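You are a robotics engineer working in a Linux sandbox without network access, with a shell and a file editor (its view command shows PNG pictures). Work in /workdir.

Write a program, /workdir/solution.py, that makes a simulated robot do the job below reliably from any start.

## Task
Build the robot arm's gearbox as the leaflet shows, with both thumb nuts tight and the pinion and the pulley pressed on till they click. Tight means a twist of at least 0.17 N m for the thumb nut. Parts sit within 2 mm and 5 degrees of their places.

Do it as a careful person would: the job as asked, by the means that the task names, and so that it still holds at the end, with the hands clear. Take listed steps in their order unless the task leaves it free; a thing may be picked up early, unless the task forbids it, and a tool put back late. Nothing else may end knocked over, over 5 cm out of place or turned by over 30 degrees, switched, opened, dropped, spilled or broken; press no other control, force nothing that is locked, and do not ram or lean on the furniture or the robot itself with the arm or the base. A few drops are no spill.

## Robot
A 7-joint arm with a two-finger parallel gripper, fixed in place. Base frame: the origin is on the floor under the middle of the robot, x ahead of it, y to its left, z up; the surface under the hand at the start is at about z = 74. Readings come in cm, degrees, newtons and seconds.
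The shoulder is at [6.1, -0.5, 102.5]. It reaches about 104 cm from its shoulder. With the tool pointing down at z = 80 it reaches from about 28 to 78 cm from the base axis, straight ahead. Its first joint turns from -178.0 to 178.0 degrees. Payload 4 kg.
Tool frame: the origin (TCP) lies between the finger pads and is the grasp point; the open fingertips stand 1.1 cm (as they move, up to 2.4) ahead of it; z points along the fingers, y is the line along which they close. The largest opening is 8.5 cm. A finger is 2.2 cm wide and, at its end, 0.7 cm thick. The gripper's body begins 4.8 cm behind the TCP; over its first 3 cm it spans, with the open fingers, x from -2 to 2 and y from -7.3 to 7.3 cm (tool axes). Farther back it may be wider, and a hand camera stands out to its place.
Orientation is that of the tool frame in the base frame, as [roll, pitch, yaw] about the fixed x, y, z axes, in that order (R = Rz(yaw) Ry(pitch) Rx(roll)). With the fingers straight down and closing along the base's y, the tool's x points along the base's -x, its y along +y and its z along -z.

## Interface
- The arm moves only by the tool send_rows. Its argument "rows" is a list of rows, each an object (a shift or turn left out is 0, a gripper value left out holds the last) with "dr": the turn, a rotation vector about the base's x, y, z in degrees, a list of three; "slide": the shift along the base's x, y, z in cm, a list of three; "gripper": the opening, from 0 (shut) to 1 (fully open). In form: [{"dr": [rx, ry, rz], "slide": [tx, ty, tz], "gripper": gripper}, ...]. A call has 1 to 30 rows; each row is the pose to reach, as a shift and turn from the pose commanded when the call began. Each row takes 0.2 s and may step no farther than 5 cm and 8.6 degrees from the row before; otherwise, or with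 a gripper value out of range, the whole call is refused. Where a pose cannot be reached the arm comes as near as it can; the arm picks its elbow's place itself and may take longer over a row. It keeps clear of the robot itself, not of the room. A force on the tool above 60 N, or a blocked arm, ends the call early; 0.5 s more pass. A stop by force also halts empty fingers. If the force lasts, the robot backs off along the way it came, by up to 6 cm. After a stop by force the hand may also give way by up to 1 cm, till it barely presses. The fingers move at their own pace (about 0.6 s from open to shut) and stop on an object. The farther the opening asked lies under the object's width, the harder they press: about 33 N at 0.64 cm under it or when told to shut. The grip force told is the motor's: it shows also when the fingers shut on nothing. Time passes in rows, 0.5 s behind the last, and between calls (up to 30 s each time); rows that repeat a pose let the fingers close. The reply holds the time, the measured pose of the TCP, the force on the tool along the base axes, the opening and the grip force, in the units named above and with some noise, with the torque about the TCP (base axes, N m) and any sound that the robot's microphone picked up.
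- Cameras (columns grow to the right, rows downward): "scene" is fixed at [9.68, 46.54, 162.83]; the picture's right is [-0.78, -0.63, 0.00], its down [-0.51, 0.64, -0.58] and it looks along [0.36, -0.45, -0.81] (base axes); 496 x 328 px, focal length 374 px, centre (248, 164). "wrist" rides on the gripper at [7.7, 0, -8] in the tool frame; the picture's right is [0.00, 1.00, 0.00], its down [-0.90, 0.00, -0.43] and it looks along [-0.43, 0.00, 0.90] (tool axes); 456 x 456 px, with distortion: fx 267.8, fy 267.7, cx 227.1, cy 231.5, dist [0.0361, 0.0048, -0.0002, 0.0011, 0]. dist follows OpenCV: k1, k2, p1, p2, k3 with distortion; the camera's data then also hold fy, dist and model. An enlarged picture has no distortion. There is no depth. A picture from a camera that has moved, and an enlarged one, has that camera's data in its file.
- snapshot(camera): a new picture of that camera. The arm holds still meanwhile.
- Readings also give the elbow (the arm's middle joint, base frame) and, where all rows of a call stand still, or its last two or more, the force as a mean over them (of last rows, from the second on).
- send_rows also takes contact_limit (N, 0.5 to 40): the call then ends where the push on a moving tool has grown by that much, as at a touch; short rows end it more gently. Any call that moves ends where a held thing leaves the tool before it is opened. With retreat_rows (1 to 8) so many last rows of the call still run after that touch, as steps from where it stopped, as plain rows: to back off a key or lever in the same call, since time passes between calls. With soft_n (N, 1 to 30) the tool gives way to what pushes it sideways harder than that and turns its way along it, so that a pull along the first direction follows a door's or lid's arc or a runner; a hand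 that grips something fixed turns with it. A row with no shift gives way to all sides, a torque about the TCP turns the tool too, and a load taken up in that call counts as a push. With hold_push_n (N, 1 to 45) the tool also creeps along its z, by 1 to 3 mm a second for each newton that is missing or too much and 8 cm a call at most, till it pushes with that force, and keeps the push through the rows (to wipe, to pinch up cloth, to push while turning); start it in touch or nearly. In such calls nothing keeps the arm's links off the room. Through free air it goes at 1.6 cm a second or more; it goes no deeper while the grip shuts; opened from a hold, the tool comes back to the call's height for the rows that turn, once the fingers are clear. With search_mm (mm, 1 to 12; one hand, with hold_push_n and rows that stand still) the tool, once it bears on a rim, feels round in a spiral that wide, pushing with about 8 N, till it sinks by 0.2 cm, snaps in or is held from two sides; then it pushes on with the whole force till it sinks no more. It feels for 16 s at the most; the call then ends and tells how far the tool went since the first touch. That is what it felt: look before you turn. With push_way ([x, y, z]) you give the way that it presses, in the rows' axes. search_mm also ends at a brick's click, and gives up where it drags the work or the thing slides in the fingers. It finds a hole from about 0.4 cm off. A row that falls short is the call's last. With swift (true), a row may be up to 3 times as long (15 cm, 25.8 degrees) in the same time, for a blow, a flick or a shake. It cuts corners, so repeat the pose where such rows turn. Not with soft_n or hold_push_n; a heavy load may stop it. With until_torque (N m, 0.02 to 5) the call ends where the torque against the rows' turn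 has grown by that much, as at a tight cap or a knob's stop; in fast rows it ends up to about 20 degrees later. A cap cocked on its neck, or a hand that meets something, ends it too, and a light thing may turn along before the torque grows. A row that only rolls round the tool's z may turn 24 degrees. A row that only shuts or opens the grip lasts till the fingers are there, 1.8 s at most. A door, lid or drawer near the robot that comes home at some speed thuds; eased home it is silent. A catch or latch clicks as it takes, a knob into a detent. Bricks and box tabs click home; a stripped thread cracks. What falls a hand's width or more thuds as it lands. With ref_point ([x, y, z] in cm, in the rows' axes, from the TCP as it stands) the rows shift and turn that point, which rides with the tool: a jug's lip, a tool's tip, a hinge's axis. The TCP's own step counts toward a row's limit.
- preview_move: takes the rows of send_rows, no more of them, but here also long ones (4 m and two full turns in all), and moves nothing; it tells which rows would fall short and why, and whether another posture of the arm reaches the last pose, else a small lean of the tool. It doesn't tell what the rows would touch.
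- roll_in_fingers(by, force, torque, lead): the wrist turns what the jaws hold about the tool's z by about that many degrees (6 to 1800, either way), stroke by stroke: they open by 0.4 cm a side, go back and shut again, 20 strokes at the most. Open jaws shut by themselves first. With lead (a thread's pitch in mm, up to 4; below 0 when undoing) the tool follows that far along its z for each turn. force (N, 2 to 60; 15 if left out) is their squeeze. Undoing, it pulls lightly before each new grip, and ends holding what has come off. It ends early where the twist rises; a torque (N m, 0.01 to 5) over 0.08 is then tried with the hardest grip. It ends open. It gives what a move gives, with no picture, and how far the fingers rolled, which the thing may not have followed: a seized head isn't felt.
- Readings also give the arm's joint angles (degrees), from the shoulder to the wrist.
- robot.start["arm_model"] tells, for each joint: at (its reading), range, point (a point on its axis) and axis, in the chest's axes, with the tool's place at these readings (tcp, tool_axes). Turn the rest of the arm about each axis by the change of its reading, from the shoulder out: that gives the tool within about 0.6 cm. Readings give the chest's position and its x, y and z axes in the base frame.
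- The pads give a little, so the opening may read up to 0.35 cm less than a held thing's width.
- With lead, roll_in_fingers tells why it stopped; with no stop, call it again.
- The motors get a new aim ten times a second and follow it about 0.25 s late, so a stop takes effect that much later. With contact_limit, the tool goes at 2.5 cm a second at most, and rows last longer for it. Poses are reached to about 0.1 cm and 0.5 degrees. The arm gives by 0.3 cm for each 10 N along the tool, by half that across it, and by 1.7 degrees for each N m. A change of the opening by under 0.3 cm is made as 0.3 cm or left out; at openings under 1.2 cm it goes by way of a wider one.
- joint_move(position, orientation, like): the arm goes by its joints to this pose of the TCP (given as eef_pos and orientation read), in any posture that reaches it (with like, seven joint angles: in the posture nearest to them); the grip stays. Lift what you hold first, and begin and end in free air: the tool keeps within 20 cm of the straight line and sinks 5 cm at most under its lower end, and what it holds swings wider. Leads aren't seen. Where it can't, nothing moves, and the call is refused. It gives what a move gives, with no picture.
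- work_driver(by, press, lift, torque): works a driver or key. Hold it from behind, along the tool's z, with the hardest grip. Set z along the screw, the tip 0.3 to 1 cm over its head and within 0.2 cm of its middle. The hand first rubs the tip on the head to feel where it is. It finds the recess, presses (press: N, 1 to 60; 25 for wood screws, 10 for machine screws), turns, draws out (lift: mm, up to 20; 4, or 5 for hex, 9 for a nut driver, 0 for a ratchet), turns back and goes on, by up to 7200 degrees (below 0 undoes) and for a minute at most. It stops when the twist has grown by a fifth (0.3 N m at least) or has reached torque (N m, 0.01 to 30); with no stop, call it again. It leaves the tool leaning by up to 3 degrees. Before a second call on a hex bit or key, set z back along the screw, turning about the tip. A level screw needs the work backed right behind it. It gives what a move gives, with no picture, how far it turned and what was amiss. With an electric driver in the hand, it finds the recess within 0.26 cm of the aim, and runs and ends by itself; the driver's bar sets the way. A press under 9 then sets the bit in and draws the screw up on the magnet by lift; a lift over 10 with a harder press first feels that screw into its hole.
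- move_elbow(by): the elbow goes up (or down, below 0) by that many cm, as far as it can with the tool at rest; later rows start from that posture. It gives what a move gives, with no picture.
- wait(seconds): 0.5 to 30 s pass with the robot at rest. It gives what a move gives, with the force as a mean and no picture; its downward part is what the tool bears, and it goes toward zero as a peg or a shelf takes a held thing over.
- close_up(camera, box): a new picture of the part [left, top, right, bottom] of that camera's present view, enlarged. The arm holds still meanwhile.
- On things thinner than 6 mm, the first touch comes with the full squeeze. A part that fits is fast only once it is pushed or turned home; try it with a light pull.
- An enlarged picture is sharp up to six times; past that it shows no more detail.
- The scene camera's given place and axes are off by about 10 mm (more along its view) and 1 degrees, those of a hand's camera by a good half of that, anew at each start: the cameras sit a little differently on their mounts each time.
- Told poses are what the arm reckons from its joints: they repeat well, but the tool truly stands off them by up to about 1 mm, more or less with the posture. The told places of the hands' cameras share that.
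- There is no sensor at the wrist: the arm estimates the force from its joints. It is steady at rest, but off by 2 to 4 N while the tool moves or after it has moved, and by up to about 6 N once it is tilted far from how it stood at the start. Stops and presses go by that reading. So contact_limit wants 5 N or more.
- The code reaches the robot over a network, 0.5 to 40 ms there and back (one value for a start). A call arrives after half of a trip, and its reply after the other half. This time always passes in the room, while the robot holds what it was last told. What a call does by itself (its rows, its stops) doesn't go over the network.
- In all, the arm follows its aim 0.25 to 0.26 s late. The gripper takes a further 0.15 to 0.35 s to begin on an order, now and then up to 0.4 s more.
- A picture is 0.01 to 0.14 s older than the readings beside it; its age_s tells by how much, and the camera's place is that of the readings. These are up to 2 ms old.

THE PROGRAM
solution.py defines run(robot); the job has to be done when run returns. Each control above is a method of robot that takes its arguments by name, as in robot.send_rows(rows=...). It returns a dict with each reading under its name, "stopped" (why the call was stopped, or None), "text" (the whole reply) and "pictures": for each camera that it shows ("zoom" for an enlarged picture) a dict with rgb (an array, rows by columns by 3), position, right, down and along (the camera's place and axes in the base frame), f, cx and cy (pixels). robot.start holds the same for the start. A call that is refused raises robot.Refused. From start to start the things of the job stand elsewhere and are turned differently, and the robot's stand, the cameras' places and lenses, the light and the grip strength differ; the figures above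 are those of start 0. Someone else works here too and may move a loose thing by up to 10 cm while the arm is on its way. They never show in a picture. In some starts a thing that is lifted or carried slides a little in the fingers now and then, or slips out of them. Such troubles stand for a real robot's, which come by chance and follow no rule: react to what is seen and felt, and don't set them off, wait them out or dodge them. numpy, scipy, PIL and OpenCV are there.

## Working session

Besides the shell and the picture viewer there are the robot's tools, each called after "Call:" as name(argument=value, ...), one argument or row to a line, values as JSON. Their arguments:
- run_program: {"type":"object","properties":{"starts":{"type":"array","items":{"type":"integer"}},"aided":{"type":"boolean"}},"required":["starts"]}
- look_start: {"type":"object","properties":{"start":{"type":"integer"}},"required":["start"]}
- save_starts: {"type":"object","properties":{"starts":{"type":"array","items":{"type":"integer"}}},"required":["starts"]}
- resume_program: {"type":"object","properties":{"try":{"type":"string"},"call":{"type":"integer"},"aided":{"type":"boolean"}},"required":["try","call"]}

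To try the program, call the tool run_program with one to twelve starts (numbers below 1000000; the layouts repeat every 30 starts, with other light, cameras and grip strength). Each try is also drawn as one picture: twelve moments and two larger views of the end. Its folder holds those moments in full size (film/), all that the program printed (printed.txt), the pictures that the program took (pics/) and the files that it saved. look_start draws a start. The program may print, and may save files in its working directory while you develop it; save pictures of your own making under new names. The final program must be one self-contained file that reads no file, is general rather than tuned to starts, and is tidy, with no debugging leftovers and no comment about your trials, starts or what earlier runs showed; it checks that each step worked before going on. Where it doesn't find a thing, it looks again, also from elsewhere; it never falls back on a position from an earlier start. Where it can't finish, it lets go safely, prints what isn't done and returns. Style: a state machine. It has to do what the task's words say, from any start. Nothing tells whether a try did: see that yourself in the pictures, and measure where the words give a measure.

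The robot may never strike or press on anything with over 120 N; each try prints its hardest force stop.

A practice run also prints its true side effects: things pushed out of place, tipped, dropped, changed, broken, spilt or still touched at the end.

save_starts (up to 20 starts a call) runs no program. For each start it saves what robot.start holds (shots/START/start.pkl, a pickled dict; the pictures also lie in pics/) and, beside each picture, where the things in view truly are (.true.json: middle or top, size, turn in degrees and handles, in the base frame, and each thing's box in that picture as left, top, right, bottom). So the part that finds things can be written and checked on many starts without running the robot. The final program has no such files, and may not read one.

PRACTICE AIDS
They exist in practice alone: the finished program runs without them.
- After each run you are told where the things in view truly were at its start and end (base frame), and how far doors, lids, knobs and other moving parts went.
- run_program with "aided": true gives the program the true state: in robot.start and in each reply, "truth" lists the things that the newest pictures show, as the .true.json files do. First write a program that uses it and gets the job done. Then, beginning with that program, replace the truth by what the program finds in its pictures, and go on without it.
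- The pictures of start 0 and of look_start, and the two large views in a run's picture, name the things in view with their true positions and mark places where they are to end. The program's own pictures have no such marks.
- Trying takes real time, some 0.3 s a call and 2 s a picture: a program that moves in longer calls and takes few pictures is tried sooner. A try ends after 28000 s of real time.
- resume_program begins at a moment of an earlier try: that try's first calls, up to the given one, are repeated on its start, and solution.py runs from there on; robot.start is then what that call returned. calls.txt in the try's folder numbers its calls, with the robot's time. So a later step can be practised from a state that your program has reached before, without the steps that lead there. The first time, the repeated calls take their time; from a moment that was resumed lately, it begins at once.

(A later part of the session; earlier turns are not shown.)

```bash
cd /workdir/dev; cat p6_survey.py
```

```text
# ---------------------------------------------------------------- finding things

def paleness(views, sheet):
    """How much of the sheet's lower part is seen to be paler than wood, less how much is not."""
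    points, votes = sheet.shape.cloud, 0.0
    points = sheet.world(points[(points[:, 1] < 0) & (points[:, 2] < 12)])
    for view in views:
        pixels = view.project(points)
        tones = view.sample(view.tone, pixels[None])[0]
        votes += (np.clip(0.3 - tones[:, 0] + tones[:, 2], -0.1, 0.1) * view.clear(pixels)).sum()
    return votes


def find_leaflet(views):
    """The leaning sheet, from print that two views share, as a list that may be empty."""
    sift, marks, points = cv2.SIFT_create(contrastThreshold=0.03), [], [np.zeros((0, 3))]
    for view in views:
        keys, codes = sift.detectAndCompute(cv2.cvtColor(view.rgb, cv2.COLOR_RGB2GRAY), np.uint8(~view.blind))
        if len(keys) > 2:
            marks.append((view.eye, view.rays([key.pt for key in keys]), codes))
    for (eye, rays, codes), (other_eye, other_rays, other_codes) in itertools.combinations(marks, 2):
        pairs = np.array([(a.queryIdx, a.trainIdx) for a, b in cv2.BFMatcher().knnMatch(codes, other_codes, k=2)
                          if a.distance < 0.85 * b.distance], int).reshape(-1, 2)
        first, second = rays[pairs[:, 0]], other_rays[pairs[:, 1]]
        normals = np.cross(first, second)
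        sines = np.linalg.norm(normals, axis=1) + 1e-9
        depths = (np.cross(other_eye - eye, second) * normals).sum(1) / sines ** 2
        good = (np.abs(normals @ (other_eye - eye)) < 0.3 * sines) & (sines > 0.15) & (depths > 10) & (depths < 90)
        points.append(eye + first[good] * depths[good, None])
    points = np.vstack(points)
    points = points[(points[:, 2] > TABLE + 1.5) & (points[:, 2] < TABLE + 32)]
    if len(points) < 15:
        return []
    trios = points[np.random.default_rng(0).integers(len(points), size=(3000, 3))]
    normals = unit(np.cross(trios[:, 1] - trios[:, 0], trios[:, 2] - trios[:, 0]) + 1e-9)
    members = np.abs(normals @ points.T - (normals * trios[:, 0]).sum(1)[:, None]) < 0.4
    members &= np.linalg.norm(points - trios[:, :1], axis=2) < 40
    members = members[(members.sum(1) * (np.abs(np.abs(normals[:, 2]) - 0.48) < 0.14)).argmax()]
    if members.sum() < 15:
        return []
    middle = points[members].mean(0)
    normal = np.linalg.svd(points[members] - middle, full_matrices=False)[2][2]
    normal *= np.sign(normal[2])
    across = unit(np.cross(UP, normal))
    slope = np.cross(normal, across)
    sheet = Thing("leaflet", middle + slope * (TABLE - middle[2]) / slope[2], np.column_stack([across, -normal, slope]))
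    sheet = max((sheet.moved(across * shift) for shift in np.arange(-18, 18, 0.5)),
                key=lambda guess: paleness(views, guess))
    note("leaflet", members.sum(), sheet.position, sheet.yaw, sheet.tilt, paleness(views, sheet))  # DBG
    return [sheet] if paleness(views, sheet) > 0 else []


def find_flat(views, thing, top, others=()):
    """Finds a large thing anywhere on the table by the edges of its face at the height top."""
    scale, corner = 5.0, np.array([15.0, -65.0, TABLE + top])
    grid = corner + np.mgrid[:450, :750].T @ np.eye(3)[:2] / scale
    total, count = np.zeros((*grid.shape[:2], 2), np.float32), np.zeros(grid.shape[:2], np.float32)
    for view in views:
        pixels = view.project(grid)
        clear = view.clear(pixels, others)
        total += edge_grain(view.sample(view.tone, pixels), clear) * clear[..., None]
        count += clear
    grain = total / np.maximum(count, 1)[..., None]
    lines = thing.shape.edges(np.array([0, 0, 200.0]))
    lines, found = lines[np.abs(lines[:, 2] - top) < 0.55], []
    for yaw in range(0, 360, 3):
        spin = turn(UP * yaw)
        drawing, origin = stencil((lines[:, :3] @ spin.T)[:, :2] * scale, (lines[:, 3:6] @ spin.T)[:, :2], lines[:, 6])
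        _, score, _, spot = cv2.minMaxLoc(cv2.matchTemplate(grain, drawing, cv2.TM_CCORR))
        place = at_height(corner[:2] + (spot - origin) / scale, TABLE)
        found.append(Thing(thing.kind, place, spin, score, thing.shape))
    best = max(found, key=lambda guess: guess.score)
    note(thing.kind, "template", best.score, np.median([f.score for f in found]))  # DBG
    fitted = refine([view for view in views if view.shows(view.project(best.middle))], best, (1, 1, 0, 0, 0, 3))
    fitted.score = (fitted.score + best.score) / 2
    return fitted


def find_moved(views, gearbox, others):
    """Finds the gearbox anywhere on the table, by the outline of its uppermost plate."""
    bridged = any(piece.kind == "bridge" for piece in gearbox.pieces())
    side, top = (2.4, PLATE + 4.7) if bridged else (3.2, PLATE)
    deck = Thing("deck", np.zeros(3), shape=Shape().slab((-10.4, -side, top - 1), (10.4, side, top)))
    deck, fits = find_flat(views, deck, top, others), []
    for flip in (0, 180):
        box = Thing("frame", at_height(deck.position, gearbox.position[2]), turn(UP * (deck.yaw + flip)),
                    shape=gearbox.shape)
        fits += [refine(views, match(view, [box], 1.5), (1, 1, 0, 0, 0, 3)) for view in views]
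    note("moved", [round(float(box.score), 2) for box in fits])  # DBG
    return max(fits, key=lambda box: box.score)


def find_spots(view, known):
    """Places on the table where something stands out from the wood, and how wide it is."""
    ground = np.log(cv2.medianBlur(view.rgb, 61).astype(np.float32) + 20)
    change = view.tone - ground
    shade = change.mean(2)
    strength = np.hypot(np.linalg.norm(change - shade[..., None], axis=2) / 0.11, shade / 0.42)
    odd = (strength > 1) & ~view.blind & ~view.cover(known, 3)
    odd = cv2.morphologyEx(np.uint8(odd), cv2.MORPH_CLOSE, disc(1))
    count, labels, stats, _ = cv2.connectedComponentsWithStats(odd)
    spots = []
    for k in range(1, count):
        pixels = np.argwhere(labels == k)[:, ::-1]
        weights = strength[pixels[:, 1], pixels[:, 0]] ** 3
        pixel = weights @ pixels / weights.sum()
        if stats[k, 4] >= 10 and view.rays(pixel)[2] < -0.55:
            point = view.meet(pixel, (TABLE + 1) * UP)
            if 24 < point[0] < 102 and -60 < point[1] < 85:
                spots.append((point, math.sqrt(stats[k, 4]) / view.scale(point), np.cbrt(weights.max())))
    return spots


# Each part's colour (log red over green, log blue over green), and how well its edges fit at best.
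LOOKS = {
    "pinion": (1.05, 0.0, 0.45), "double gear": (-0.8, -0.55, 0.4), "output gear": (0.5, -0.95, 0.4),
    "short spacer": (-0.32, 0.39, 0.78), "long spacer": (0.22, -1.1, 0.73), "pillar": (0.06, -0.12, 0.8),
    "thumb nut": (0.21, -0.6, 0.6), "bearing": (0.12, -0.22, 0.8), "pulley": (0.4, 0.7, 0.7),
    "axle": (0.2, -0.25, 0.62),
}


def edge_likeness(thing):
    return min(thing.score / (LOOKS[thing.kind][2] if thing.kind in LOOKS else 0.7), 1.15)


def likeness(view, thing):
    """About 1 where the picture shows the thing's edges and colour, 0 or less where it does not."""
    if thing.kind in ("bridge", "bearing", "axle") and thing.position[2] > TABLE + 0.2 or thing.kind == "bridge":
        return edge_likeness(thing)
    inside = cv2.erode(np.uint8(view.cover([thing])), disc(0.06 * view.scale(thing.middle))) > 0
    if not inside.any():
        return 0.0
    red, green, blue = np.median(view.tone[inside], 0)
    colour = LOOKS[thing.kind][:2]
    off = math.hypot(red - green - colour[0], blue - green - colour[1])
    return edge_likeness(thing) - max(off - 0.15 - 0.2 * math.hypot(*colour), 0) * 2


def identify(view, point):
    """The part that stands near a point of the table, or None."""
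    fits = [locate(view, Thing(kind, at_height(point, TABLE)), 1.8) for kind in LOOKS if kind != "axle"]
    merits = [likeness(view, thing) for thing in fits]
    note("identify", point, [(fits[k].kind, round(float(merits[k]), 2)) for k in np.argsort(merits)[:-3:-1]])  # DBG
    return fits[np.argmax(merits)] if max(merits) > 0.62 else None


# ---------------------------------------------------------------- parts that have fallen

# The colours of the parts that take a tinge from the table while they stand on it.
GREYS = {"axle": (0.02, -0.03), "pillar": (0.02, -0.04), "bearing": (0.04, -0.06), "bridge": (0.03, -0.08)}


def tint(tone, kind):
    """How well each pixel has the kind's colour, from 0 to 1."""
    red, green, blue = np.moveaxis(tone, -1, 0)
    colour = GREYS.get(kind) or 1.12 * np.array(LOOKS[kind][:2])
    off = np.hypot(red - green - colour[0], blue - green - colour[1]) / (0.16 + 0.36 * math.hypot(*colour))
    dark = np.clip((np.percentile(green, 70) - green) / 0.6, 0, 1) if kind == "pillar" else 1
    return np.float32(np.exp(-off ** 2) * dark)


def gleam(view, point):
    """Where the view shows a narrow bright streak, as an axle has along its back, from 0 to 1."""
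    scale = view.scale(point)
    streak = cv2.morphologyEx(view.tone.mean(2), cv2.MORPH_TOPHAT, disc(0.3 * scale))
    return cv2.dilate(np.clip(streak / 0.3 - 0.15, 0, 1), disc(0.2 * scale))


def silhouette(view, thing, radius):
    """A drawing round the thing's middle: its outline's grain, and its inside against its surroundings."""
    mask = np.zeros((2 * radius + 1,) * 2, np.uint8)
    for points in thing.hulls():
        pixels = np.int32(16 * (view.project(points) - view.project(thing.middle) + radius))
        cv2.fillConvexPoly(mask, cv2.convexHull(pixels), 1, shift=4)
    mask = np.float32(cv2.erode(mask, disc(1)) + mask) / 2
    gx, gy = (cv2.Sobel(cv2.GaussianBlur(mask, (0, 0), 0.5), cv2.CV_32F, k, 1 - k) for k in (1, 0))
    slope, around = np.hypot(gx, gy) + 1e-6, cv2.dilate(mask, disc(3)) - mask
    grain = np.dstack([gy * gy - gx * gx, -2 * gx * gy]) / slope[..., None] / slope.sum()
    return np.dstack([grain, mask / mask.sum() - around / around.sum()])


def line_drawing(view, thing, radius):
    """The same with all edges in place of the outline."""
    drawing, (points, tangents, weights) = silhouette(view, thing, radius), thing.edges(view.eye)
    pixels, ways = view.outline(points, tangents)
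    edges, (left, top) = stencil(np.clip(pixels - view.project(thing.middle) + radius, 0, 2 * radius), ways, weights)
    drawing *= np.float32([0, 0, 0.1 if thing.kind in GREYS else 0.4])
    drawing[top:top + edges.shape[0], left:left + edges.shape[1], :2] = edges
    return drawing


def match_in_space(views, guesses, reach, scale, draw, known):
    """Slides guesses with one middle through space; gives the one that fits all views best.

    The views are brought to scale pixels a cm, and what the known things explain is left out.
    """
    middle, kind, layers, best = guesses[0].middle, guesses[0].kind, [], None
    grid = np.stack(np.meshgrid(*[np.arange(-r, r + 1e-6, 1 / scale, np.float32) for r in reach]), -1)
    grid = grid[grid[..., 2] > TABLE + 0.2 - middle[2]] + middle
    taken = np.any([thing.shape.contains(thing.local(grid - 0.25 * UP)) for thing in known], 0)
    grid = grid if np.all(taken) or not known else grid[~taken]
    radius = math.ceil(1.15 * scale * guesses[0].shape.ball[1]) + 4
    for view in views:
        view = view.shrunk(max(view.scale(middle) / scale, 1))
        clues = np.dstack([view.grain(1), tint(view.tone, kind)])
        if kind == "axle":
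            clues[..., 2] *= 0.5 + gleam(view, middle)
        clues[view.cover([thing for thing in known if thing.kind == kind])] = 0
        for thing in known:
            pixels = view.project(thing.edges(view.eye, [other for other in known if other is not thing])[0])
            for column, row in pixels[view.shows(pixels, 1)].round().astype(int):
                clues[row - 1:row + 2, column - 1:column + 2, :2] = 0
        column, row = np.clip(view.project(grid).round().astype(int), 0, view.size - 1).T
        layers.append((view, np.pad(clues, [(radius, radius)] * 2 + [(0, 0)]), row * view.size[0] + column))
    for guess in guesses:
        scores = sum(cv2.matchTemplate(clues, draw(view, guess, radius), cv2.TM_CCORR).ravel()[cells]
                     for view, clues, cells in layers) / len(views)
        if best is None or scores.max() > best.score:
            best = guess.moved(grid[scores.argmax()] - middle)
            best.score = scores.max()
    return best


def lookalikes(thing):
    """The ways in which a thing can lie with much the same outline."""
    if thing.kind != "bridge":
        return [spin.moved(thing.middle - spin.middle) for spin in spins(thing)]
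    return [replace(thing, shape=shape).moved(twist=end * thing.axes[:, 2], pivot=thing.middle)
            for shape in (SHAPES["bridge"], UPTURNED_BRIDGE) for end in (0, 180)]


def find_fallen(views, kind, point, levels, known):
    """The part near a point, at rest on one of the levels or propped up anyhow, with its likeness as its score."""
    def posed(tilts, level=None):
        step = {"axle": 6, "bridge": 4}.get(kind, 15)
        things = [Thing(kind, point - axes @ SHAPES[kind].ball[0], axes) for tilt in tilts
                  for yaw in (np.arange(0, 360, step) if tilt % 180 or kind == "bridge" else [0])
                  for axes in [turn(UP * yaw) @ turn([0, tilt, 0])]]
        return things if level is None else [thing.moved(UP * (level - thing.floor)) for thing in things]

    def mean_over(thing, measure):
        return np.mean(np.hstack([measure(view)[view.cover([thing])] for view in views] + [0]))

    def settle(guesses, reach, slack):
        guesses = [alike for guess in guesses for alike in lookalikes(guess)]
        thing = match_in_space(views, guesses, reach, 10 if kind == "bridge" else 20, line_drawing, known)
        drawn, thing = thing.score, phase_small_teeth(views[0], thing, known)
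        for _ in range(2):
            thing = refine(views, thing, slack, screens=known)
        shown, whole = (sum(len(thing.edges(view.eye, screens)[0]) for view in views) for screens in (known, ()))
        thing.score = (0.5 * drawn + thing.score) / (1.5 * LOOKS[kind][2] if kind in LOOKS else 1.0)
        thing.score *= min(2.5 * shown / whole, 1)
        if kind != "axle":
            thing.score -= 1.6 * max(0.42 - mean_over(thing, lambda view: tint(view.tone, kind)), 0)
        elif thing.toppled:
            thing.score += 0.6 * min(mean_over(thing, lambda view: gleam(view, point)) - 0.3, 0.3)
        else:
            thing.score *= 1.15 if thing.floor < TABLE + 0.2 else 1.4
        return thing

    scale, wide = (4.0, 6) if kind == "bridge" else (np.clip(14 / SHAPES[kind].ball[1], 6.5, 10), 3)
    fits = []
    for level, tilt in itertools.product(levels, RESTS[kind]):
        guesses, reach = posed([tilt], level), (wide, wide, 0)
        if len(guesses) > 1:
            rough = match_in_space(views, guesses, reach, scale, silhouette, known)
            guesses, reach = [rough.moved(twist=UP * a, pivot=rough.middle) for a in range(-8, 9, 2)], (0.3, 0.3, 0)
        fits.append(settle(guesses, reach, (1, 1, 0.03, 0.3, 0.3, 10)))
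    tilts = (0, 10, 20, 30) if kind == "bridge" else (0, 20, 45, 70, 90, 120, 140, 160)[:5 if kind in SYMMETRIC else 8]
    draw = line_drawing if kind == "bearing" else silhouette
    rough = match_in_space(views, posed(tilts), (wide, wide, 4.5), scale, draw, known)
    rough = match_in_space(views, [rough.moved(twist=rough.axes @ [a, b, 0], pivot=rough.middle)
                                   for a in range(-12, 13, 4) for b in range(-12, 13, 4)],
                           (0.4, 0.4, 0.6), 2 * scale, draw, known)
    fits.append(settle([rough], (0.3, 0.3, 0.4), (1, 1, 1, 8, 8, 10)))
    fits[-1].score *= 0.88
    note("fallen", kind, point, [(round(t.tilt), round(t.floor - TABLE, 1), round(float(t.score), 2)) for t in fits])  # DBG
    return max(fits, key=lambda thing: thing.score).foot_down()


def tinted_spots(view, kind, known):
    """Places where the view shows the kind's colour and no known thing explains it."""
    colour = tint(view.tone, kind)
    masks = [thing for thing in known if kind in GREYS or thing.kind in (kind, "leaflet", "frame")]
    return patches(view, kind, (colour - np.median(colour) > 0.3) & ~view.cover(masks, 2))


def changes(view, earlier):
    """A mask of where the view differs from an earlier one from the same lookout."""
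    rays = view.rays(np.mgrid[:view.size[0], :view.size[1]].T)
    then = view.sample(earlier.tone, earlier.project(view.eye + (view.eye[2] - TABLE) * rays))
    then += np.median((view.tone - then)[~view.blind], 0)
    return np.maximum(view.tone - cv2.dilate(then, disc(1)), cv2.erode(then, disc(1)) - view.tone).max(2) > 0.2


def changed_spots(view, earlier, kind, known):
    """Places where the view has changed and no known thing, there or gone, explains it."""
    masks = [thing for thing in known if thing.kind not in ("leaflet", "unknown")]
    return patches(view, kind, changes(view, earlier) & ~view.cover(masks, 4))


def patches(view, kind, odd):
    """The places of the few patches of a mask that come nearest to the kind's size."""
    odd = cv2.morphologyEx(np.uint8(odd & ~view.blind), cv2.MORPH_CLOSE, disc(1))
    _, _, stats, pixels = cv2.connectedComponentsWithStats(odd)
    usual, spots = {"axle": 4.5, "bridge": 90.0}.get(kind, 3 * RADII[kind] ** 2), []
    for area, pixel in zip(stats[1:, 4], pixels[1:]):
        if view.rays(pixel)[2] < -0.55:
            point = view.meet(pixel, (TABLE + 1) * UP)
            misfit = abs(math.log(area / view.scale(point) ** 2 / usual))
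            if misfit < 1.7 and 20 < apart(point, SHOULDER) < 92:
                spots.append((misfit, point))
    return [point for _, point in sorted(spots, key=lambda spot: spot[0])[:3]]
```

```bash
cd /workdir/dev; sed -n 1,380p p7_job.py
```

```text
# ---------------------------------------------------------------- the job

@dataclass
class Step:
    """A part of the leaflet. Heights are those of its foot over the frame's."""
    name: str
    kind: str
    x: float                # its place along the frame
    seat: float             # its height at home
    peg: str                # what it goes onto or into
    entry: float            # its height where it first meets that
    slide: float = 0.0      # the last bit that it slides by itself, where the fingers have no room
    meshes: str = None      # the gear whose small teeth it meets
    pressed: bool = False

    @property
    def fastened(self):
        return self.pressed or self.kind == "thumb nut"


STEPS = [
    Step("pinion", "pinion", MOTOR, BOSS, "shaft", MOTOR_TOP, pressed=True),
    Step("axle 1", "axle", AXLES[0], AXLE_FOOT, "hole", BOSS),
    Step("axle 2", "axle", AXLES[1], AXLE_FOOT, "hole", BOSS),
    Step("axle 3", "axle", AXLES[2], AXLE_FOOT, "hole", BOSS),
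    Step("gear on axle 1", "double gear", AXLES[0], BOSS, "axle 1", AXLE_TOP, meshes="pinion"),
    Step("spacer on axle 2", "short spacer", AXLES[1], BOSS, "axle 2", AXLE_TOP, slide=0.9),
    Step("spacer on axle 3", "long spacer", AXLES[2], BOSS, "axle 3", AXLE_TOP),
    Step("gear on axle 2", "double gear", AXLES[1], BOSS + 1.2, "axle 2", AXLE_TOP, meshes="gear on axle 1"),
    Step("spacer on axle 1", "short spacer", AXLES[0], BOSS + 2.3, "axle 1", AXLE_TOP),
    Step("output gear", "output gear", AXLES[2], BOSS + 2.4, "axle 3", AXLE_TOP, meshes="gear on axle 2"),
    Step("pillar 1", "pillar", STUDS[0], PLATE, "stud", STUD_TOP),
    Step("pillar 2", "pillar", STUDS[1], PLATE, "stud", STUD_TOP),
    Step("bridge", "bridge", 0.0, PLATE + 3.7, "frame", STUD_TOP),
    Step("thumb nut 1", "thumb nut", STUDS[0], PLATE + 4.7, "stud", STUD_TOP, slide=0.5),
    Step("thumb nut 2", "thumb nut", STUDS[1], PLATE + 4.7, "stud", STUD_TOP, slide=0.5),
    Step("bearing", "bearing", AXLES[2], PLATE + 4.2, "output gear", BOSS + 5.1),
    Step("pulley", "pulley", AXLES[2], BOSS + 5.2, "output gear", BOSS + 6.4, pressed=True),
]

# Lookouts over the table: azimuth, distance from the shoulder, and lean of the hand.
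LOOKOUTS = [(-24, 36, 11), (6, 36, 11), (38, 36, 11), (48, 56, 23), (26, 56, 23), (4, 56, 23), (-18, 56, 23)]
MORE_LOOKOUTS = [(-38, 50, 20), (-8, 46, 16), (16, 46, 16), (60, 42, 14), (64, 58, 26), (36, 62, 32), (-28, 62, 32)]
TIGHT_TWIST, FIRM_TWIST, LAST_TURN = 0.19, 0.32, 60
SETBACKS = 14
LIKELY = 0.64
LEDGES = {"frame": (PLATE,), "bridge": (1.0,), "rack": (1.8, RACK_FLOOR)}
FIRM_GRIP = (0.5, 0.5, 0.02, 0.2, 0.3, 10.0)
SINKING = (0, 0.1, 0.5, 0, 0, 10.0)


def lookouts_near(point):
    return [(azimuth(point) + aside, np.clip(apart(point, SHOULDER) - 4, 34, 60), 16) for aside in (0, 20, -20)]


class Builder:
    """The state machine. Each state is a method that does its work and gives the next state."""

    def __init__(self, robot):
        self.robot, self.arm, self.room = robot, Arm(robot), Room()
        self.eyes = Eyes(robot, self.arm)
        self.gearbox, self.fitted, self.doubts = None, {}, []
        self.first_views = {}     # what each lookout showed in the survey
        self.first_things = []    # what stood on the table then
        self.part = None          # the step's part as it stands before it is picked
        self.load = None          # the part in the fingers, in tool axes
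        self.goal = None          # where the arm is to bring it
        self.placed = None        # the part on the gearbox, till it is checked
        self.missed_at = None     # where the part was lost
        self.finds = []           # what the search has taken for it since it was last held
        self.width = self.clicks = self.fastenings = self.setbacks = 0
        self.fast = self.gearbox_sought = False

    def run(self):
        state = self.survey
        while state:
            note("--", state.__name__, self.step.name if self.step else "")  # DBG
            try:
                state = state()
            except (Trouble, self.robot.Refused, ValueError, cv2.error) as trouble:
                if not isinstance(trouble, Trouble): note("EXCEPTION", traceback.format_exc()); print("EXCEPTION")  # DBG
                print(f"{self.step.name if self.step else 'end'}: {trouble}")
                note("TROUBLE", trouble, self.arm.stopped, truth_of(self))  # DBG
                self.setbacks += 1
                state = self.recover if self.setbacks <= SETBACKS + 3 else None
        undone = self.doubts + [step.name for step in STEPS if step.name not in self.fitted]
        print("Not done: " + ", ".join(undone) if undone else "The gearbox is built.")

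    # ---- helpers

    @property
    def step(self):
        return STEPS[len(self.fitted)] if len(self.fitted) < len(STEPS) else None

    @property
    def span(self):
        return 2 * SHAPES[self.step.kind].ball[1] + 1

    def holding(self):
        return self.load is not None and abs(self.arm.width - self.width) < 0.3

    def fit_to_insert(self):
        """Whether the part sits in the fingers so that it can go in."""
        least, most = {"axle": (-24, 48), "bearing": (-6, 6)}.get(self.step.kind, (-12, 12))
        return (least < upright_lean(self.load) < most and abs(self.load.axes[1, 2]) < 0.06 and not self.load.upturned
                and abs(self.width - GRIPS[self.step.kind][1]) < 0.3
                and self.can_lay(0 if self.load.axes[0, 0] > 0 else 180))

    def held(self):
        return self.load.carried_by(tool_at(self.arm.position, self.arm.axes))

    def reach(self, station, opening=None, height=0.0):
        """Goes to a station, or that high over it, if there is a way."""
        arm, (position, yaw, lean) = self.arm, station
        end = within_reach(position + height * UP, yaw, lean) if height else station
        route = self.room.route(arm.station, end, arm.width if opening is None else opening, self.load)
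        if route:
            if opening is not None and opening < arm.width - 1:
                arm.grip(opening)
            if not arm.swing(route, opening) or arm.twisted:
                raise Trouble(arm.stopped or "the arm left its posture")
            arm.lift_elbow()
        return bool(route)

    def go(self, stations, opening=None, height=0.0):
        """Goes to the first of the stations that can be reached; gives it."""
        for station in stations:
            if self.reach(station, opening, height):
                return station
        raise Trouble("the hand has no way to its place")

    def sightings(self, part):
        """How often the search has found the part at this place."""
        return sum(apart(part.middle, old.middle) < 1.5 for old in self.finds)

    def varied(self, ways, part):
        """The ways to get at a part, with those put last that have failed at this place."""
        tried = max(self.sightings(part) - 1, 0) % max(len(ways), 1)
        return ways[tried:] + ways[:tried]

    def approach(self, part, height):
        """Goes over the best grasp of a part that can be reached; gives it, or None."""
        grasps = self.varied(self.room.grasps(part, lambda yaw: self.can_lay(yaw - part.yaw)), part)
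        return next((grasp for grasp in grasps if self.reach(grasp.station, grasp.opening, height)), None)

    def set_gearbox(self, pose):
        self.room.forget(self.gearbox)
        self.gearbox = Thing("frame", pose.position, pose.axes, pose.score,
                             Assembly([Thing("frame", np.zeros(3)), *self.fitted.values()]))
        self.room.things.append(self.gearbox)

    def work_yaw(self):
        """The hand's yaw over the gearbox: the fingers close across it."""
        around = azimuth(self.gearbox.world([self.step.x, 0, 0]))
        return around + wrap(self.gearbox.yaw - around, 180)

    def can_lay(self, yaw):
        """Whether the wrist can turn a part that is held at this yaw to it into line with the gearbox."""
        return self.step.kind != "bridge" or abs(wrap(self.gearbox.yaw + yaw - azimuth(self.gearbox.position))) < 148

    def look_from(self, lookout):
        around, out, lean = lookout
        self.go([(at_height(SHOULDER + out * heading(around), TABLE + 36), around, lean)],
                None if self.load else FULL_OPENING)
        view = self.eyes.snapshot()
        if self.load:
            view.blind |= view.cover([self.held()], 4)
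        return view

    def views_of(self, point, span):
        """Enlarged pictures of a point from three sides."""
        eyes, stands, views = self.eyes, [], []
        for way, lean in itertools.product(range(-120, 121, 30), (0, 12, 24, 36)):
            axes = hand_axes(azimuth(point) + way, lean)
            eye = point - 25 * axes @ eyes.tilt[:, 2]
            hidden = any(thing.shape.hides(thing.local([point + 0.5 * UP]), thing.local(eye))[0]
                         for thing in self.room.having("frame", "leaflet"))
            stands.append((eye, 20 * hidden + abs(way) / 100 + lean / 6,
                           (eye - axes @ eyes.place, azimuth(point) + way, lean)))
        for _ in range(3):
            others = [view.eye for view in views] or [point]
            stands.sort(key=lambda stand: stand[1] - min(12, *(apart(stand[0], other) for other in others)))
            if any(self.reach(station, FULL_OPENING) for _, _, station in stands):
                views.append(eyes.zoom(point, span))
        return views

    def examine(self, point, without):
        """The step's part, if it stands or lies anyhow near the point."""
        kind = self.step.kind
        known = [piece for thing in self.room.things
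                 if thing.kind not in ("unknown", "leaflet") and thing is not without
                 for piece in thing.pieces() if apart(piece.middle, point) < piece.shape.ball[1] + self.span + 4]
        levels = [TABLE] + [thing.position[2] + ledge for thing in known for ledge in LEDGES.get(thing.kind, ())
                            if (np.abs(thing.local(point)[:2]) < thing.shape.boxes[1].max(0)[:2] + 3).all()]
        views = self.views_of(point, self.span + 6)
        if len(views) < 2:
            return None
        part = find_fallen(views, kind, point, [level for level in levels if abs(level + 1 - point[2]) < 2.5], known)
        sketch("exam", views[0], [part], known); dump_exam(self, views, kind, point, levels, known)  # DBG
        note("exam", part.middle, part.tilt, part.score, truth_of(self))  # DBG
        return part if part.score > LIKELY else None

    def suspects(self, near):
        """Looks round, first near a point, and gives each place worth examining with what seems to stand there."""
        kind, room = self.step.kind, self.room
        for count, lookout in enumerate(([] if near is None else lookouts_near(near)) + LOOKOUTS + MORE_LOOKOUTS):
            before, view = room.having(kind), self.look_from(lookout)
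            if kind in ("bridge", "axle"):
                self.find_large_things([view])
            self.take_stock(view, 1.8 if count < 3 else 1.3)
            yield from [(thing.middle, thing) for thing in room.having(kind) if thing not in before]
            known = [thing for thing in room.things if thing.kind != "unknown"]
            spots = tinted_spots(view, kind, known)
            if lookout in self.first_views:
                spots = changed_spots(view, self.first_views[lookout], kind, known + self.first_things) + spots
                note("changed", changed_spots(view, self.first_views[lookout], kind, known + self.first_things))  # DBG
            yield from [(point, None) for point in spots]
            tops = [piece.world([x, 0, LEDGES[piece.kind][0] + 1]) for thing in known for piece in thing.pieces()
                    if piece.kind in LEDGES for x in ((-3, 3) if piece.kind == "rack" else (-7.5, -2.5, 2.5, 7.5))]
            if near is not None:
                yield from [(point, None) for point in sorted(tops, key=lambda top: apart(top, near))
                            if apart(point, near) < (8 if count < 2 else 25)]
        yield from [(point, None) for point in tops]

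    def unchanged(self, part):
        """Whether the place of a find looks as it did in the survey."""
        for lookout, earlier in self.first_views.items():
            if earlier.clear(earlier.project(part.middle), [self.gearbox]):
                view = self.look_from(lookout)
                inside = view.cover([part])
                note("unchanged", part.middle, changes(view, earlier)[inside].sum(), inside.sum())  # DBG
                return changes(view, earlier)[inside].sum() < 0.05 * inside.sum()
        return False

    def find_large_things(self, views):
        """Looks for the bridge and for the rack with its axles, as far as they are still wanted."""
        room = self.room
        for kind, top in (("bridge", 1.0), ("rack", 1.8)):
            if kind in self.fitted:
                continue
            others = [thing for thing in room.having("frame", "leaflet", "bridge") if thing.kind != kind]
            thing = find_flat(views, Thing(kind, np.zeros(3)), top, others)
            note(kind, thing.position, thing.yaw, thing.score)  # DBG
            if thing.score > 0.44 and not any(apart(thing.middle, old.middle) < 0.5 for old in room.having(kind)):
                room.forget(*room.having(kind))
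                room.things.append(thing)
                if kind == "rack" and "axle 3" not in self.fitted:
                    room.forget(*room.having("axle"))
                    room.things += [Thing("axle", thing.world([x, 0, RACK_FLOOR])) for x in RACK_SLOTS]

    def take_stock(self, view, least=1.8):
        """Looks closely at all that stands out in a view from here and is not known yet."""
        room = self.room
        known = [thing for thing in room.things if thing.kind != "unknown"]
        for point, width, strength in find_spots(view, known):
            if strength < least or not view.shows(view.project(point), 12):
                continue
            if any(apart(thing.middle, point) < RADII[thing.kind] + 0.8 for thing in room.having(*LOOKS)):
                continue
            close = self.eyes.zoom(point, 9.0) if width < 7 else None
            thing = identify(close, point) if close else None
            if close: sketch("spot", close, [thing])  # DBG
            if thing and any(apart(other.middle, thing.middle) < 1.0 for other in room.having(*LOOKS)):
                continue
            if not thing and strength > 2.5 and width > 1.2 and apart(point, SHOULDER) > 34:
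                thing = Thing("unknown", at_height(point, TABLE), shape=Shape().drum(0.55 * width, 0, min(width, 12)))
            if thing:
                room.forget(*[other for other in room.having("unknown") if apart(other.position, thing.position) < 2.5])
                room.things.append(thing)

    def see_load(self, screens=()):
        """Fits the held part in a picture, for it may have slid. Gives it and the fingers."""
        view = self.eyes.zoom(self.held().middle, self.span + 1)
        hand = self.eyes.hand(view, self.arm.width)
        screens, level = [hand, *screens], hand_axes(self.arm.yaw)
        expected = self.load.carried_by(hand)
        sunk = match(view, [expected.moved(-UP * depth) for depth in np.arange(-0.8, 1.6, 0.08)], 0.02, screens)
        held, sunk = (refine([view], guess, SINKING, level, screens) for guess in (expected, sunk))
        note("load", self.load.position, self.load.score, "firm", held.position - expected.position, held.score,  # DBG
             "sunk", sunk.position - expected.position, sunk.score)  # DBG
        if sunk.score > 1.12 * held.score:
            held = sunk
        if held.score < 0.72 * self.load.score:
            pads = hand.world([0, 0, tip_reach(self.arm.width) - 0.5])
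            askew = match(view, [guess.moved(-UP * depth, hand.axes[:, 1] * pitch, pads)
                                 for guess in (expected, held) for depth in (-0.4, 0, 0.4, 0.8)
                                 for pitch in range(-24, 25, 4)], 0.6, screens)
            for _ in range(2):
                askew = refine([view], askew, (1, 0.3, 0.1, 0.5, 8, 10), level, screens)
            note("askew", askew.position - expected.position, askew.tilt, askew.score)  # DBG
            if askew.score > 1.2 * held.score:
                held = askew
        if np.linalg.norm(held.position - expected.position) > 0.15: note("SLID", held.position, truth_of(self))  # DBG
        sketch("held", view, [held], screens)  # DBG
        self.load = held.relative_to(hand)
        return held, hand

    def see_gearbox(self, view, screens):
        box = match(view, [self.gearbox], 0.6, screens)
        b = refine([view], box, (0.5, 0.5, 0, 0, 0, 0.15), screens=screens)  # DBG
        note("box", self.gearbox.local(b.position), b.yaw - self.gearbox.yaw, b.score)  # DBG
        return refine([view], box, (0.5, 0.5, 0, 0, 0, 0.15), screens=screens)

    def see_placed(self, aside):
        """The placed part, fitted in a picture from one side, and the gearbox in that picture."""
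        step, yaw = self.step, self.work_yaw()
        self.go([(at_height(self.placed.position, CARRY_HEIGHT + 2.5) + side * heading(yaw + 90), yaw, 0)
                 for side in (aside, -aside, 0)], FULL_OPENING)
        view = self.eyes.zoom(self.placed.middle, self.span + 3)
        hand = self.eyes.hand(view, self.arm.width)
        box = self.see_gearbox(view, [hand, self.placed])
        placed, screens, fits = Thing(step.kind, box.world([step.x, 0, step.seat]), self.placed.axes), [hand, box], []
        for heights in ([0.0], np.arange(0.25, 2, 0.125)):
            seen = match(view, [guess.moved(UP * z) for guess in spins(placed) for z in heights], 0.03, screens)
            fits.append(refine([view], seen, (0.02, 0.02, 1, 1, 1, 10), screens=screens,
                               prior=placed.moved(twist=UP * wrap(seen.yaw - placed.yaw))))
        note("fits", [(round(float(t.position[2] - placed.position[2]), 2), round(float(t.score), 2)) for t in fits])  # DBG
        seen = phase_small_teeth(view, fits[int(fits[1].score > 1.25 * fits[0].score)], screens)
        seen = refine([view], seen, (0.01, 0.01, 0.01, 0, 0, 2), screens=screens)
        shifted = refine([view], match(view, [seen], 0.12, screens), (0.05, 0.05, 0.01, 0, 0, 2), screens=screens)
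        note("loose", edge_likeness(seen), edge_likeness(shifted), likeness(view, seen))  # DBG
        seen.score = max(seen.score, shifted.score)
        sketch("check", view, [seen], screens)  # DBG
        return seen, box

    def seated(self, yaw):
        """The step's part as it is to sit."""
        return Thing(self.step.kind, self.gearbox.world([self.step.x, 0, self.step.seat]), turn(UP * yaw))

    def over_seat(self):
        """How high the held part stands over its seat."""
        return self.held().position[2] - self.goal.position[2]

    # ---- states

    def survey(self):
        arm, room = self.arm, self.room
        around, out, lean = LOOKOUTS[0]
        arm.unfold(at_height(SHOULDER + out * heading(around), TABLE + 36), around, lean)
        lookouts = LOOKOUTS + (MORE_LOOKOUTS if self.setbacks else [])
        views = [self.look_from(lookout) for lookout in lookouts]
        frame = find_frame(views)
        note("frame", frame and (frame.position, frame.yaw, frame.score))  # DBG
        room.things = [frame] if frame else []
        frame = frame and self.eyes.calibrate(frame, room)
        if not frame:
            raise Trouble("the frame was not found")
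        for view in views:
            view.remount(self.eyes.mount)
        room.things = find_leaflet(views)
        self.set_gearbox(frame)
        self.find_large_things(views)
        for lookout in lookouts:
            self.first_views[lookout] = self.look_from(lookout)
            self.take_stock(self.first_views[lookout])
        self.first_things = list(room.things)
        note("STOCK", [(t.kind, t.position[:2].round(1).tolist()) for t in room.things])  # DBG
        return self.fetch

    def fetch(self):
        """Goes over the step's part and makes sure where it stands."""
        parts = self.room.having(self.step.kind)
        if not parts:
            return self.search
        self.part = part = min(parts, key=lambda thing: (not thing.toppled, apart(thing.middle, self.gearbox.position)))
        if part.toppled:
            return self.pick
        if not self.approach(part, HEIGHTS[part.kind] + 4):
            return self.shove
        view = self.eyes.zoom(part.middle, self.span + 2)
        screens = [self.eyes.hand(view, self.arm.width), *self.room.having("rack", "frame")]
        self.part = locate(view, part, 1.2, screens)
        sketch("look", view, [self.part], screens)  # DBG
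        note("look", self.part.position - part.position, self.part.score, likeness(view, self.part), "lean", self.arm.lean)  # DBG
        self.room.forget(part)
        if likeness(view, self.part) < 0.55:
            self.missed_at = None if part.kind == "axle" and len(parts) > 1 else part.position
            raise Trouble(f"the {part.kind} is not where it was")
```

```bash
cd /workdir/dev; sed -n 381,722p p7_job.py
```

```text
        self.room.things.append(self.part)
        return self.pick

    def search(self):
        """Looks for the step's part where it went missing, and then all over the table."""
        room, near, self.missed_at, examined, finds = self.room, self.missed_at, None, [], []
        for point, seeming in self.suspects(near):
            if not seeming and any(np.linalg.norm(point - other) < 2.0 for other in examined):
                continue
            examined.append(point)
            part = self.examine(point, seeming) or seeming
            room.forget(seeming)
            if part:
                far = near is None or apart(part.middle, near) > 20
                doubt = 0.07 * self.sightings(part) + (0.08 + 0.2 * self.unchanged(part) if far else 0)
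                finds.append(((0.7 if part is seeming else part.score) - doubt, part))
                if finds[-1][0] > LIKELY:
                    break
        if not finds:
            self.setbacks += 4
            raise Trouble(f"the {self.step.kind} is nowhere to be seen")
        part = max(finds, key=lambda find: find[0])[1]
        room.forget(*[thing for thing in room.having("unknown")
                      if min(apart(thing.position, point) for point in part.world(part.shape.cloud)) < 2.0])
        room.things.append(part)
        self.finds.append(part)
        return self.fetch

    def shove(self):
        """Drags a part that the fingers cannot get round to a freer place, with their tips on its top."""
        arm, part = self.arm, self.part
        self.room.forget(part)
        self.missed_at = part.middle
        for (position, yaw, lean), shift in self.varied(self.room.shoves(part), part):
            if self.reach((position, yaw, lean), 0, 2.0):
                note("shove", position, yaw, lean, shift)  # DBG
                if arm.line(position + 0.6 * UP, hand_axes(yaw, lean), step=0.4, contact_limit=10):
                    arm.line(position - 0.5 * UP, step=0.15, contact_limit=6)
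                    arm.line(arm.aim - 0.2 * UP)
                    arm.line(arm.aim + shift, step=0.3, contact_limit=12)
                    self.missed_at = part.middle + shift
                arm.rise(2.5)
                break
        raise Trouble(f"the fingers could not get round the {part.kind}")

    def pick(self):
        arm, part = self.arm, self.part
        grasp = self.approach(part, part.top - part.floor + 0.7 - (0 if part.toppled else GRIPS[part.kind][0]))
        if not grasp:
            return self.shove
        position, yaw, lean = grasp.station
        note("grasp", grasp, "laying", laying(part.kind, part.axes[:, 2] @ hand_axes(yaw, lean)), arm.joints)  # DBG
        self.room.forget(part)
        self.missed_at = part.middle
        if not arm.line(position, hand_axes(yaw, lean), step=0.4, contact_limit=10):
            raise Trouble(f"the fingers met something at the {part.kind}")
        arm.grip(0)
        if abs(arm.width - grasp.width) > (0.3 if part.toppled else 0.2):
            raise Trouble(f"the fingers missed the {part.kind}")
        view = self.eyes.zoom(part.middle, self.span + 1)
        hand = self.eyes.hand(view, arm.width)
        screens = [hand, *self.room.having("rack")]
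        held = part.moved(-hand.axes[:, 1] * hand.local(part.middle)[1])
        held = refine([view], match(view, spins(held), 0.15, screens), FIRM_GRIP, hand_axes(yaw), screens)
        sketch("grip", view, [held], screens)  # DBG
        self.load, self.width = held.relative_to(hand), arm.width
        self.missed_at, self.goal, self.finds = None, None, []
        note("grip", arm.width, self.load.position, held.score)  # DBG
        if not arm.rise(3.0 if part.floor < TABLE + 1 else max(CARRY_HEIGHT - part.floor, 3.0)):
            raise Trouble(f"the {part.kind} did not come up")
        if part.upturned and part.tilt < 2 and lean > TAKING_LEAN:
            return self.turn_over
        return self.set_down if part.toppled else self.aim

    def turn_over(self):
        """Stands the upturned bridge on its end, takes it by its other face and brings it level again."""
        arm = self.arm
        position, yaw, _ = self.go(self.room.turning_places(self.load, self.width, arm.position))
        self.see_load()
        if not arm.line(position, hand_axes(yaw, upright_lean(self.load) - 90)):
            raise Trouble(arm.stopped or "the bridge cannot be brought upright")
        if not arm.line(arm.aim + (TABLE + 0.05 - self.held().floor) * UP, step=0.2, contact_limit=6):
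            arm.rise(0.15)
        if not self.holding():
            raise Trouble("the bridge slipped out")
        bridge = self.held()
        note("stood", bridge.middle, bridge.floor - TABLE, bridge.tilt, arm.force, arm.joints)  # DBG
        bridge = bridge.moved(UP * (TABLE - bridge.floor))
        arm.grip(self.width + JAW_ROOM)
        self.load, self.missed_at = None, at_height(bridge.middle, TABLE)
        if arm.swing(reaching_over(arm.station, bridge, self.width)):
            arm.grip(0)
        if abs(arm.width - self.width) > 0.3:
            raise Trouble("the fingers missed the standing bridge")
        righted = Thing("bridge", bridge.world([0, 0, HEIGHTS["bridge"]]), bridge.axes @ turn([180, 0, 0]))
        self.load, self.missed_at = righted.relative_to(tool_at(arm.position, arm.axes)), None
        if not (arm.rise(1.5) and arm.line(arm.aim, hand_axes(yaw, LAYING_LEAN))):
            raise Trouble(arm.stopped or "the bridge cannot be brought level")
        return self.set_down

    def set_down(self):
        """Puts the held part down on a free place, upright if the hand can lean that far, for a better grip."""
        arm, room = self.arm, self.room
        position, yaw, lean = self.go(room.free_stands(self.load, self.width, arm.position), height=2.0)
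        if self.held().tilt < 3 and abs(lean) < 30:
            self.see_load()
            position, yaw, lean = self.go(room.free_stands(self.load, self.width, self.held().position), height=2.0)
        arm.line(position + 0.6 * UP, hand_axes(yaw, lean), step=0.5, contact_limit=10)
        arm.line(position - 0.3 * UP, step=0.1, contact_limit=6)
        part = self.held().foot_down()
        note("laid", part.middle, part.floor - TABLE, part.tilt, "lean", lean, arm.position - position, bool(arm.stopped), arm.joints)  # DBG
        self.let_go()
        if part.tilt < 3:
            room.things.append(replace(part, position=at_height(part.position, TABLE), axes=turn(UP * part.yaw)))
        else:
            self.missed_at = part.middle
        self.setbacks += 1
        return self.withdraw if self.setbacks > SETBACKS else self.fetch if part.tilt < 3 else self.search

    def let_go(self):
        """Opens the fingers and lifts them over the part."""
        arm = self.arm
        top = self.held().top if self.load else arm.position[2]
        arm.grip(self.width + JAW_ROOM)
        self.load = None
        arm.rise(max(top - arm.position[2] + tip_reach(arm.width), 0) + 1.5, 0.5)

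    def aim(self):
        """Carries the part over the gearbox and measures it and its peg from one stand."""
        arm, step = self.arm, self.step
        if not self.fit_to_insert():
            return self.set_down
        yaw, x = self.work_yaw(), step.x
        aside = -heading(yaw) * max(RADII[step.kind] + 0.9 - (CARRY_HEIGHT - TABLE - step.entry) / 2, 0)
        if step.kind == "bridge":
            yaw = self.gearbox.yaw + (0 if self.load.axes[0, 0] > 0 else 180)
            aside, x = 4.2 * heading(yaw + 90), STUDS[1] * np.sign(self.load.axes[0, 0])
        lean = upright_lean(self.load)
        foot = at_height(self.gearbox.world([step.x, 0, 0]) + aside, CARRY_HEIGHT)
        self.go([(foot - hand_axes(yaw, lean) @ self.load.position, yaw, lean)])
        held, hand = self.see_load()
        if not self.fit_to_insert():
            return self.set_down
        view = self.eyes.zoom(self.gearbox.world([x, 0, step.entry]), 12 if step.kind == "bridge" else 7)
        box = peg = self.see_gearbox(view, [hand, held])
        sketch("peg", view, [box], [hand, held])  # DBG
        if box.score < 0.22 and not self.gearbox_sought:
            return self.find_gearbox
        self.gearbox_sought = False
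        if step.peg != "frame":
            expected = self.fitted.get(step.peg) or Thing(step.peg, [x, 0, step.entry])
            others = [thing.carried_by(box) for thing in self.fitted.values() if thing is not expected]
            peg = refine([view], expected.carried_by(box), (0.1, 0.1, 0, 0, 0, 0), screens=[hand, held, *others])
            note("peg", box.local(peg.position) - expected.position, peg.score)  # DBG
        self.set_gearbox(box)
        spin = 0.0
        if step.meshes:
            mate = self.fitted[step.meshes].yaw / TOOTH_PITCH["pinion"]
            spin = wrap(box.yaw + 180 + (0.5 - mate) * TOOTH_PITCH[step.kind] - held.yaw, TOOTH_PITCH[step.kind])
        elif step.kind == "bridge":
            spin = wrap(box.yaw - held.yaw)
        seat = at_height(peg.position, box.position[2] + step.seat) + arm.position - hand.position
        self.goal = Thing(step.kind, seat, turn(UP * (held.yaw + spin)))
        self.clicks, self.fastenings, self.fast = arm.clicks, 0, False
        return self.insert

    def find_gearbox(self):
        """Finds the gearbox anew after it has been moved."""
        views = [self.look_from(lookout) for lookout in lookouts_near(self.gearbox.position)]
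        box = find_moved(views, self.gearbox, self.room.having("leaflet", "bridge"))
        if box.score > 0.25:
            self.set_gearbox(box)
        self.gearbox_sought = True
        raise Trouble("the gearbox was not where it had been")

    def insert(self):
        """Lowers the part by touch, feeling for the hole or the teeth's gaps where it bears."""
        arm, step, goal = self.arm, self.step, self.goal
        yaw, lean = arm.yaw + wrap(goal.yaw - self.held().yaw), upright_lean(self.load)
        axes, offset = hand_axes(yaw, lean if abs(lean) > 1.5 else 0.0), np.zeros(3)
        for height in (CARRY_HEIGHT - goal.position[2], step.entry - step.seat + 1.0, step.entry - step.seat + 0.4):
            foot = goal.position + height * UP
            if not arm.line(foot - axes @ self.load.position + offset, axes, step=1.0, contact_limit=12):
                raise Trouble(f"the {step.kind} met something on its way down")
            offset += 0.6 * at_height(foot - self.held().position, 0)
        for attempt, twist in enumerate((0, 5, -10, 13, -16)):
            overrun = 0.3 if step.slide == 0 or step.kind == "thumb nut" else 0.0
            arm.line(arm.aim - (self.over_seat() - step.slide + overrun) * UP, step=0.15, contact_limit=6)
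            note("insert", self.held().position - goal.position, arm.force, bool(arm.stopped))  # DBG
            if not self.holding():
                raise Trouble(f"the {step.kind} slipped out")
            near = 0.4 if step.pressed else step.slide + (0.15 if step.meshes or attempt == 0 else 0.3)
            if self.over_seat() < near:
                break
            if step.meshes and self.over_seat() < 1.6 and not step.pressed:
                arm.line(arm.aim + 0.2 * UP, turn(UP * (twist or 2)) @ arm.aim_axes)
            elif attempt < 2:
                arm.push(10, search_mm=3)
                tell("search", arm); note("   ", self.held().position - goal.position)  # DBG
                if self.over_seat() < step.slide + 0.3:
                    break
        most = 0.6 if step.pressed else step.slide + 0.3
        if self.over_seat() > most:
            self.see_load([self.gearbox])
        if self.over_seat() > most:
            raise Trouble(f"the {step.kind} does not go home")
        self.placed = self.seated(self.held().yaw)
        if step.kind == "thumb nut":
            arm.grip(self.width + JAW_ROOM)
            self.load = None
        else:
            self.let_go()
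        return self.fasten

    def fasten(self):
        """Makes the placed part fast if it is to be."""
        step = self.step
        self.fast |= self.arm.clicks > self.clicks if step.pressed else not step.fastened
        if self.fast or self.fastenings == 3:
            return self.check
        self.fastenings += 1
        return self.press if step.pressed else self.tighten

    def press(self):
        """Presses the part with the shut fingertips till it clicks."""
        arm, top = self.arm, self.goal.position + (HEIGHTS[self.step.kind] + tip_reach(0)) * UP
        if apart(arm.position, top) > 1.0:
            self.go([(top, self.work_yaw(), 0)], height=4.0)
        arm.line(top + 1.5 * UP, hand_axes(arm.yaw))
        arm.grip(0)
        arm.line(arm.aim - 2.0 * UP, step=0.15, contact_limit=6)
        for force in (25, 35, 45):
            if arm.clicks == self.clicks:
                arm.push(force, 14)
                tell("press", arm); note("   ", arm.position - top)  # DBG
        for _ in range(2):
            if arm.clicks == self.clicks:
                arm.follow([(arm.aim - 0.15 * UP, arm.aim_axes)] * 4)
                tell("press more", arm)  # DBG
        arm.rise(3.5, 0.5)
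        if arm.clicks == self.clicks:
            raise Trouble(f"the {self.step.kind} does not click")
        return self.fasten

    def tighten(self):
        """Runs the nut down its thread till it is felt to be tight, and then gives it a last firm turn."""
        arm, (tips, width) = self.arm, GRIPS["thumb nut"]
        seated = self.goal.position + (tips + tip_reach(width)) * UP
        if np.linalg.norm(arm.position - seated) > 1.5:
            self.go([(seated, self.work_yaw(), 0)], width + JAW_ROOM, 2.5)
            arm.line(seated + 0.3 * UP, step=0.3, contact_limit=10)
        for _ in range(6):
            arm.line(at_height(seated, max(arm.position[2], seated[2])), hand_axes(arm.yaw))
            self.fast = arm.screw(1800, TIGHT_TWIST)
            tell("roll", arm); note("   ", arm.position - seated)  # DBG
            if self.fast:
                nut_truth(self)  # DBG
                arm.line(seated, hand_axes(arm.yaw))
                arm.screw(LAST_TURN, FIRM_TWIST)
                tell("last turn", arm); nut_truth(self)  # DBG
                break
        self.let_go()
        arm.swing([(arm.aim, self.work_yaw(), 0)])
        arm.lift_elbow()
        if not self.fast:
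            raise Trouble("the thumb nut does not get tight")
        return self.fasten

    def inspect(self):
        """Looks whether a part that left the fingers over its peg has slid onto it."""
        self.placed = self.seated(self.goal.yaw)
        seen, _ = self.see_placed(3.5)
        note("inspect", seen.position - self.placed.position, edge_likeness(seen), truth_of(self))  # DBG
        if edge_likeness(seen) > 0.6:
            return self.fasten
        self.placed = self.goal = None
        return self.search

    def check(self):
        """Looks whether the part sits at home, from a second side if the first leaves doubt.

        A part that was felt to go fast is never pulled at again, for the gearbox would come with it.
        """
        step = self.step
        for aside in (3.5, -3.5):
            seen, box = self.see_placed(aside)
            there, proud = edge_likeness(seen) > 0.55, seen.position[2] - box.position[2] - step.seat
            note("check", proud, seen.tilt, seen.score, edge_likeness(seen), truth_of(self))  # DBG
            home = there and proud < 0.35
            if home:
                break
        self.placed = self.missed_at = None
        if home or step.fastened and self.fast:
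            if not (home and self.fast):
                self.doubts.append(f"{step.name} ({'not felt to be fast' if home else 'not seen at home'})")
            self.fitted[step.name] = Thing(step.kind, [step.x, 0, step.seat], turn(UP * (seen.yaw - box.yaw)))
            self.set_gearbox(box)
            self.setbacks, self.goal, self.finds = 0, None, []
            return self.fetch if self.step else self.withdraw
        if not there:
            self.missed_at = seen.position
            raise Trouble(f"the {step.kind} is not at its place")
        self.room.things.append(seen)
        raise Trouble(f"the {step.kind} stands proud")

    def recover(self):
        """Gets the hand into free air and takes the step up again."""
        arm = self.arm
        arm.trust_readings()
        if self.gearbox is None:
            return self.survey if self.setbacks <= 3 else None
        if self.load is not None and not self.holding():
            self.missed_at, self.load = self.held().middle, None
        if self.setbacks % 5 == 0:
            self.room.forget(*self.room.having("unknown"))
        if self.load is None and arm.reply["finger_force"] > 5:
            arm.grip(arm.width + JAW_ROOM)
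        low = self.held().floor if self.load else arm.position[2] - tip_reach(arm.width)
        if low < CARRY_HEIGHT - 1:
            arm.rise(CARRY_HEIGHT - low if apart(arm.position, SHOULDER) < 64 else 3.0)
        if arm.twisted or posture(arm.position, arm.axes, leeway=0.8) is None:
            around = azimuth(arm.position)
            arm.line(at_height(SHOULDER + 46 * heading(around), TABLE + 38))
            arm.unfold(at_height(SHOULDER + 46 * heading(around), TABLE + 38), around, 10)
        if not self.step or self.setbacks > SETBACKS:
            return self.set_down if self.load else self.withdraw
        if self.load or self.placed:
            return self.aim if self.load else self.fasten
        if self.missed_at is None:
            return self.fetch
        return self.inspect if self.goal and apart(self.missed_at, self.goal.position) < 0.6 else self.search

    def withdraw(self):
        around = azimuth(self.arm.position)
        self.go([(at_height(SHOULDER + 40 * heading(around), TABLE + 34), around, 0)])


def run(robot):
    robot = Spy(robot)  # DBG
    try: return Builder(robot).run()  # DBG
    except Exception: return note(traceback.format_exc()), print('CRASH')  # DBG
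    Builder(robot).run()
```

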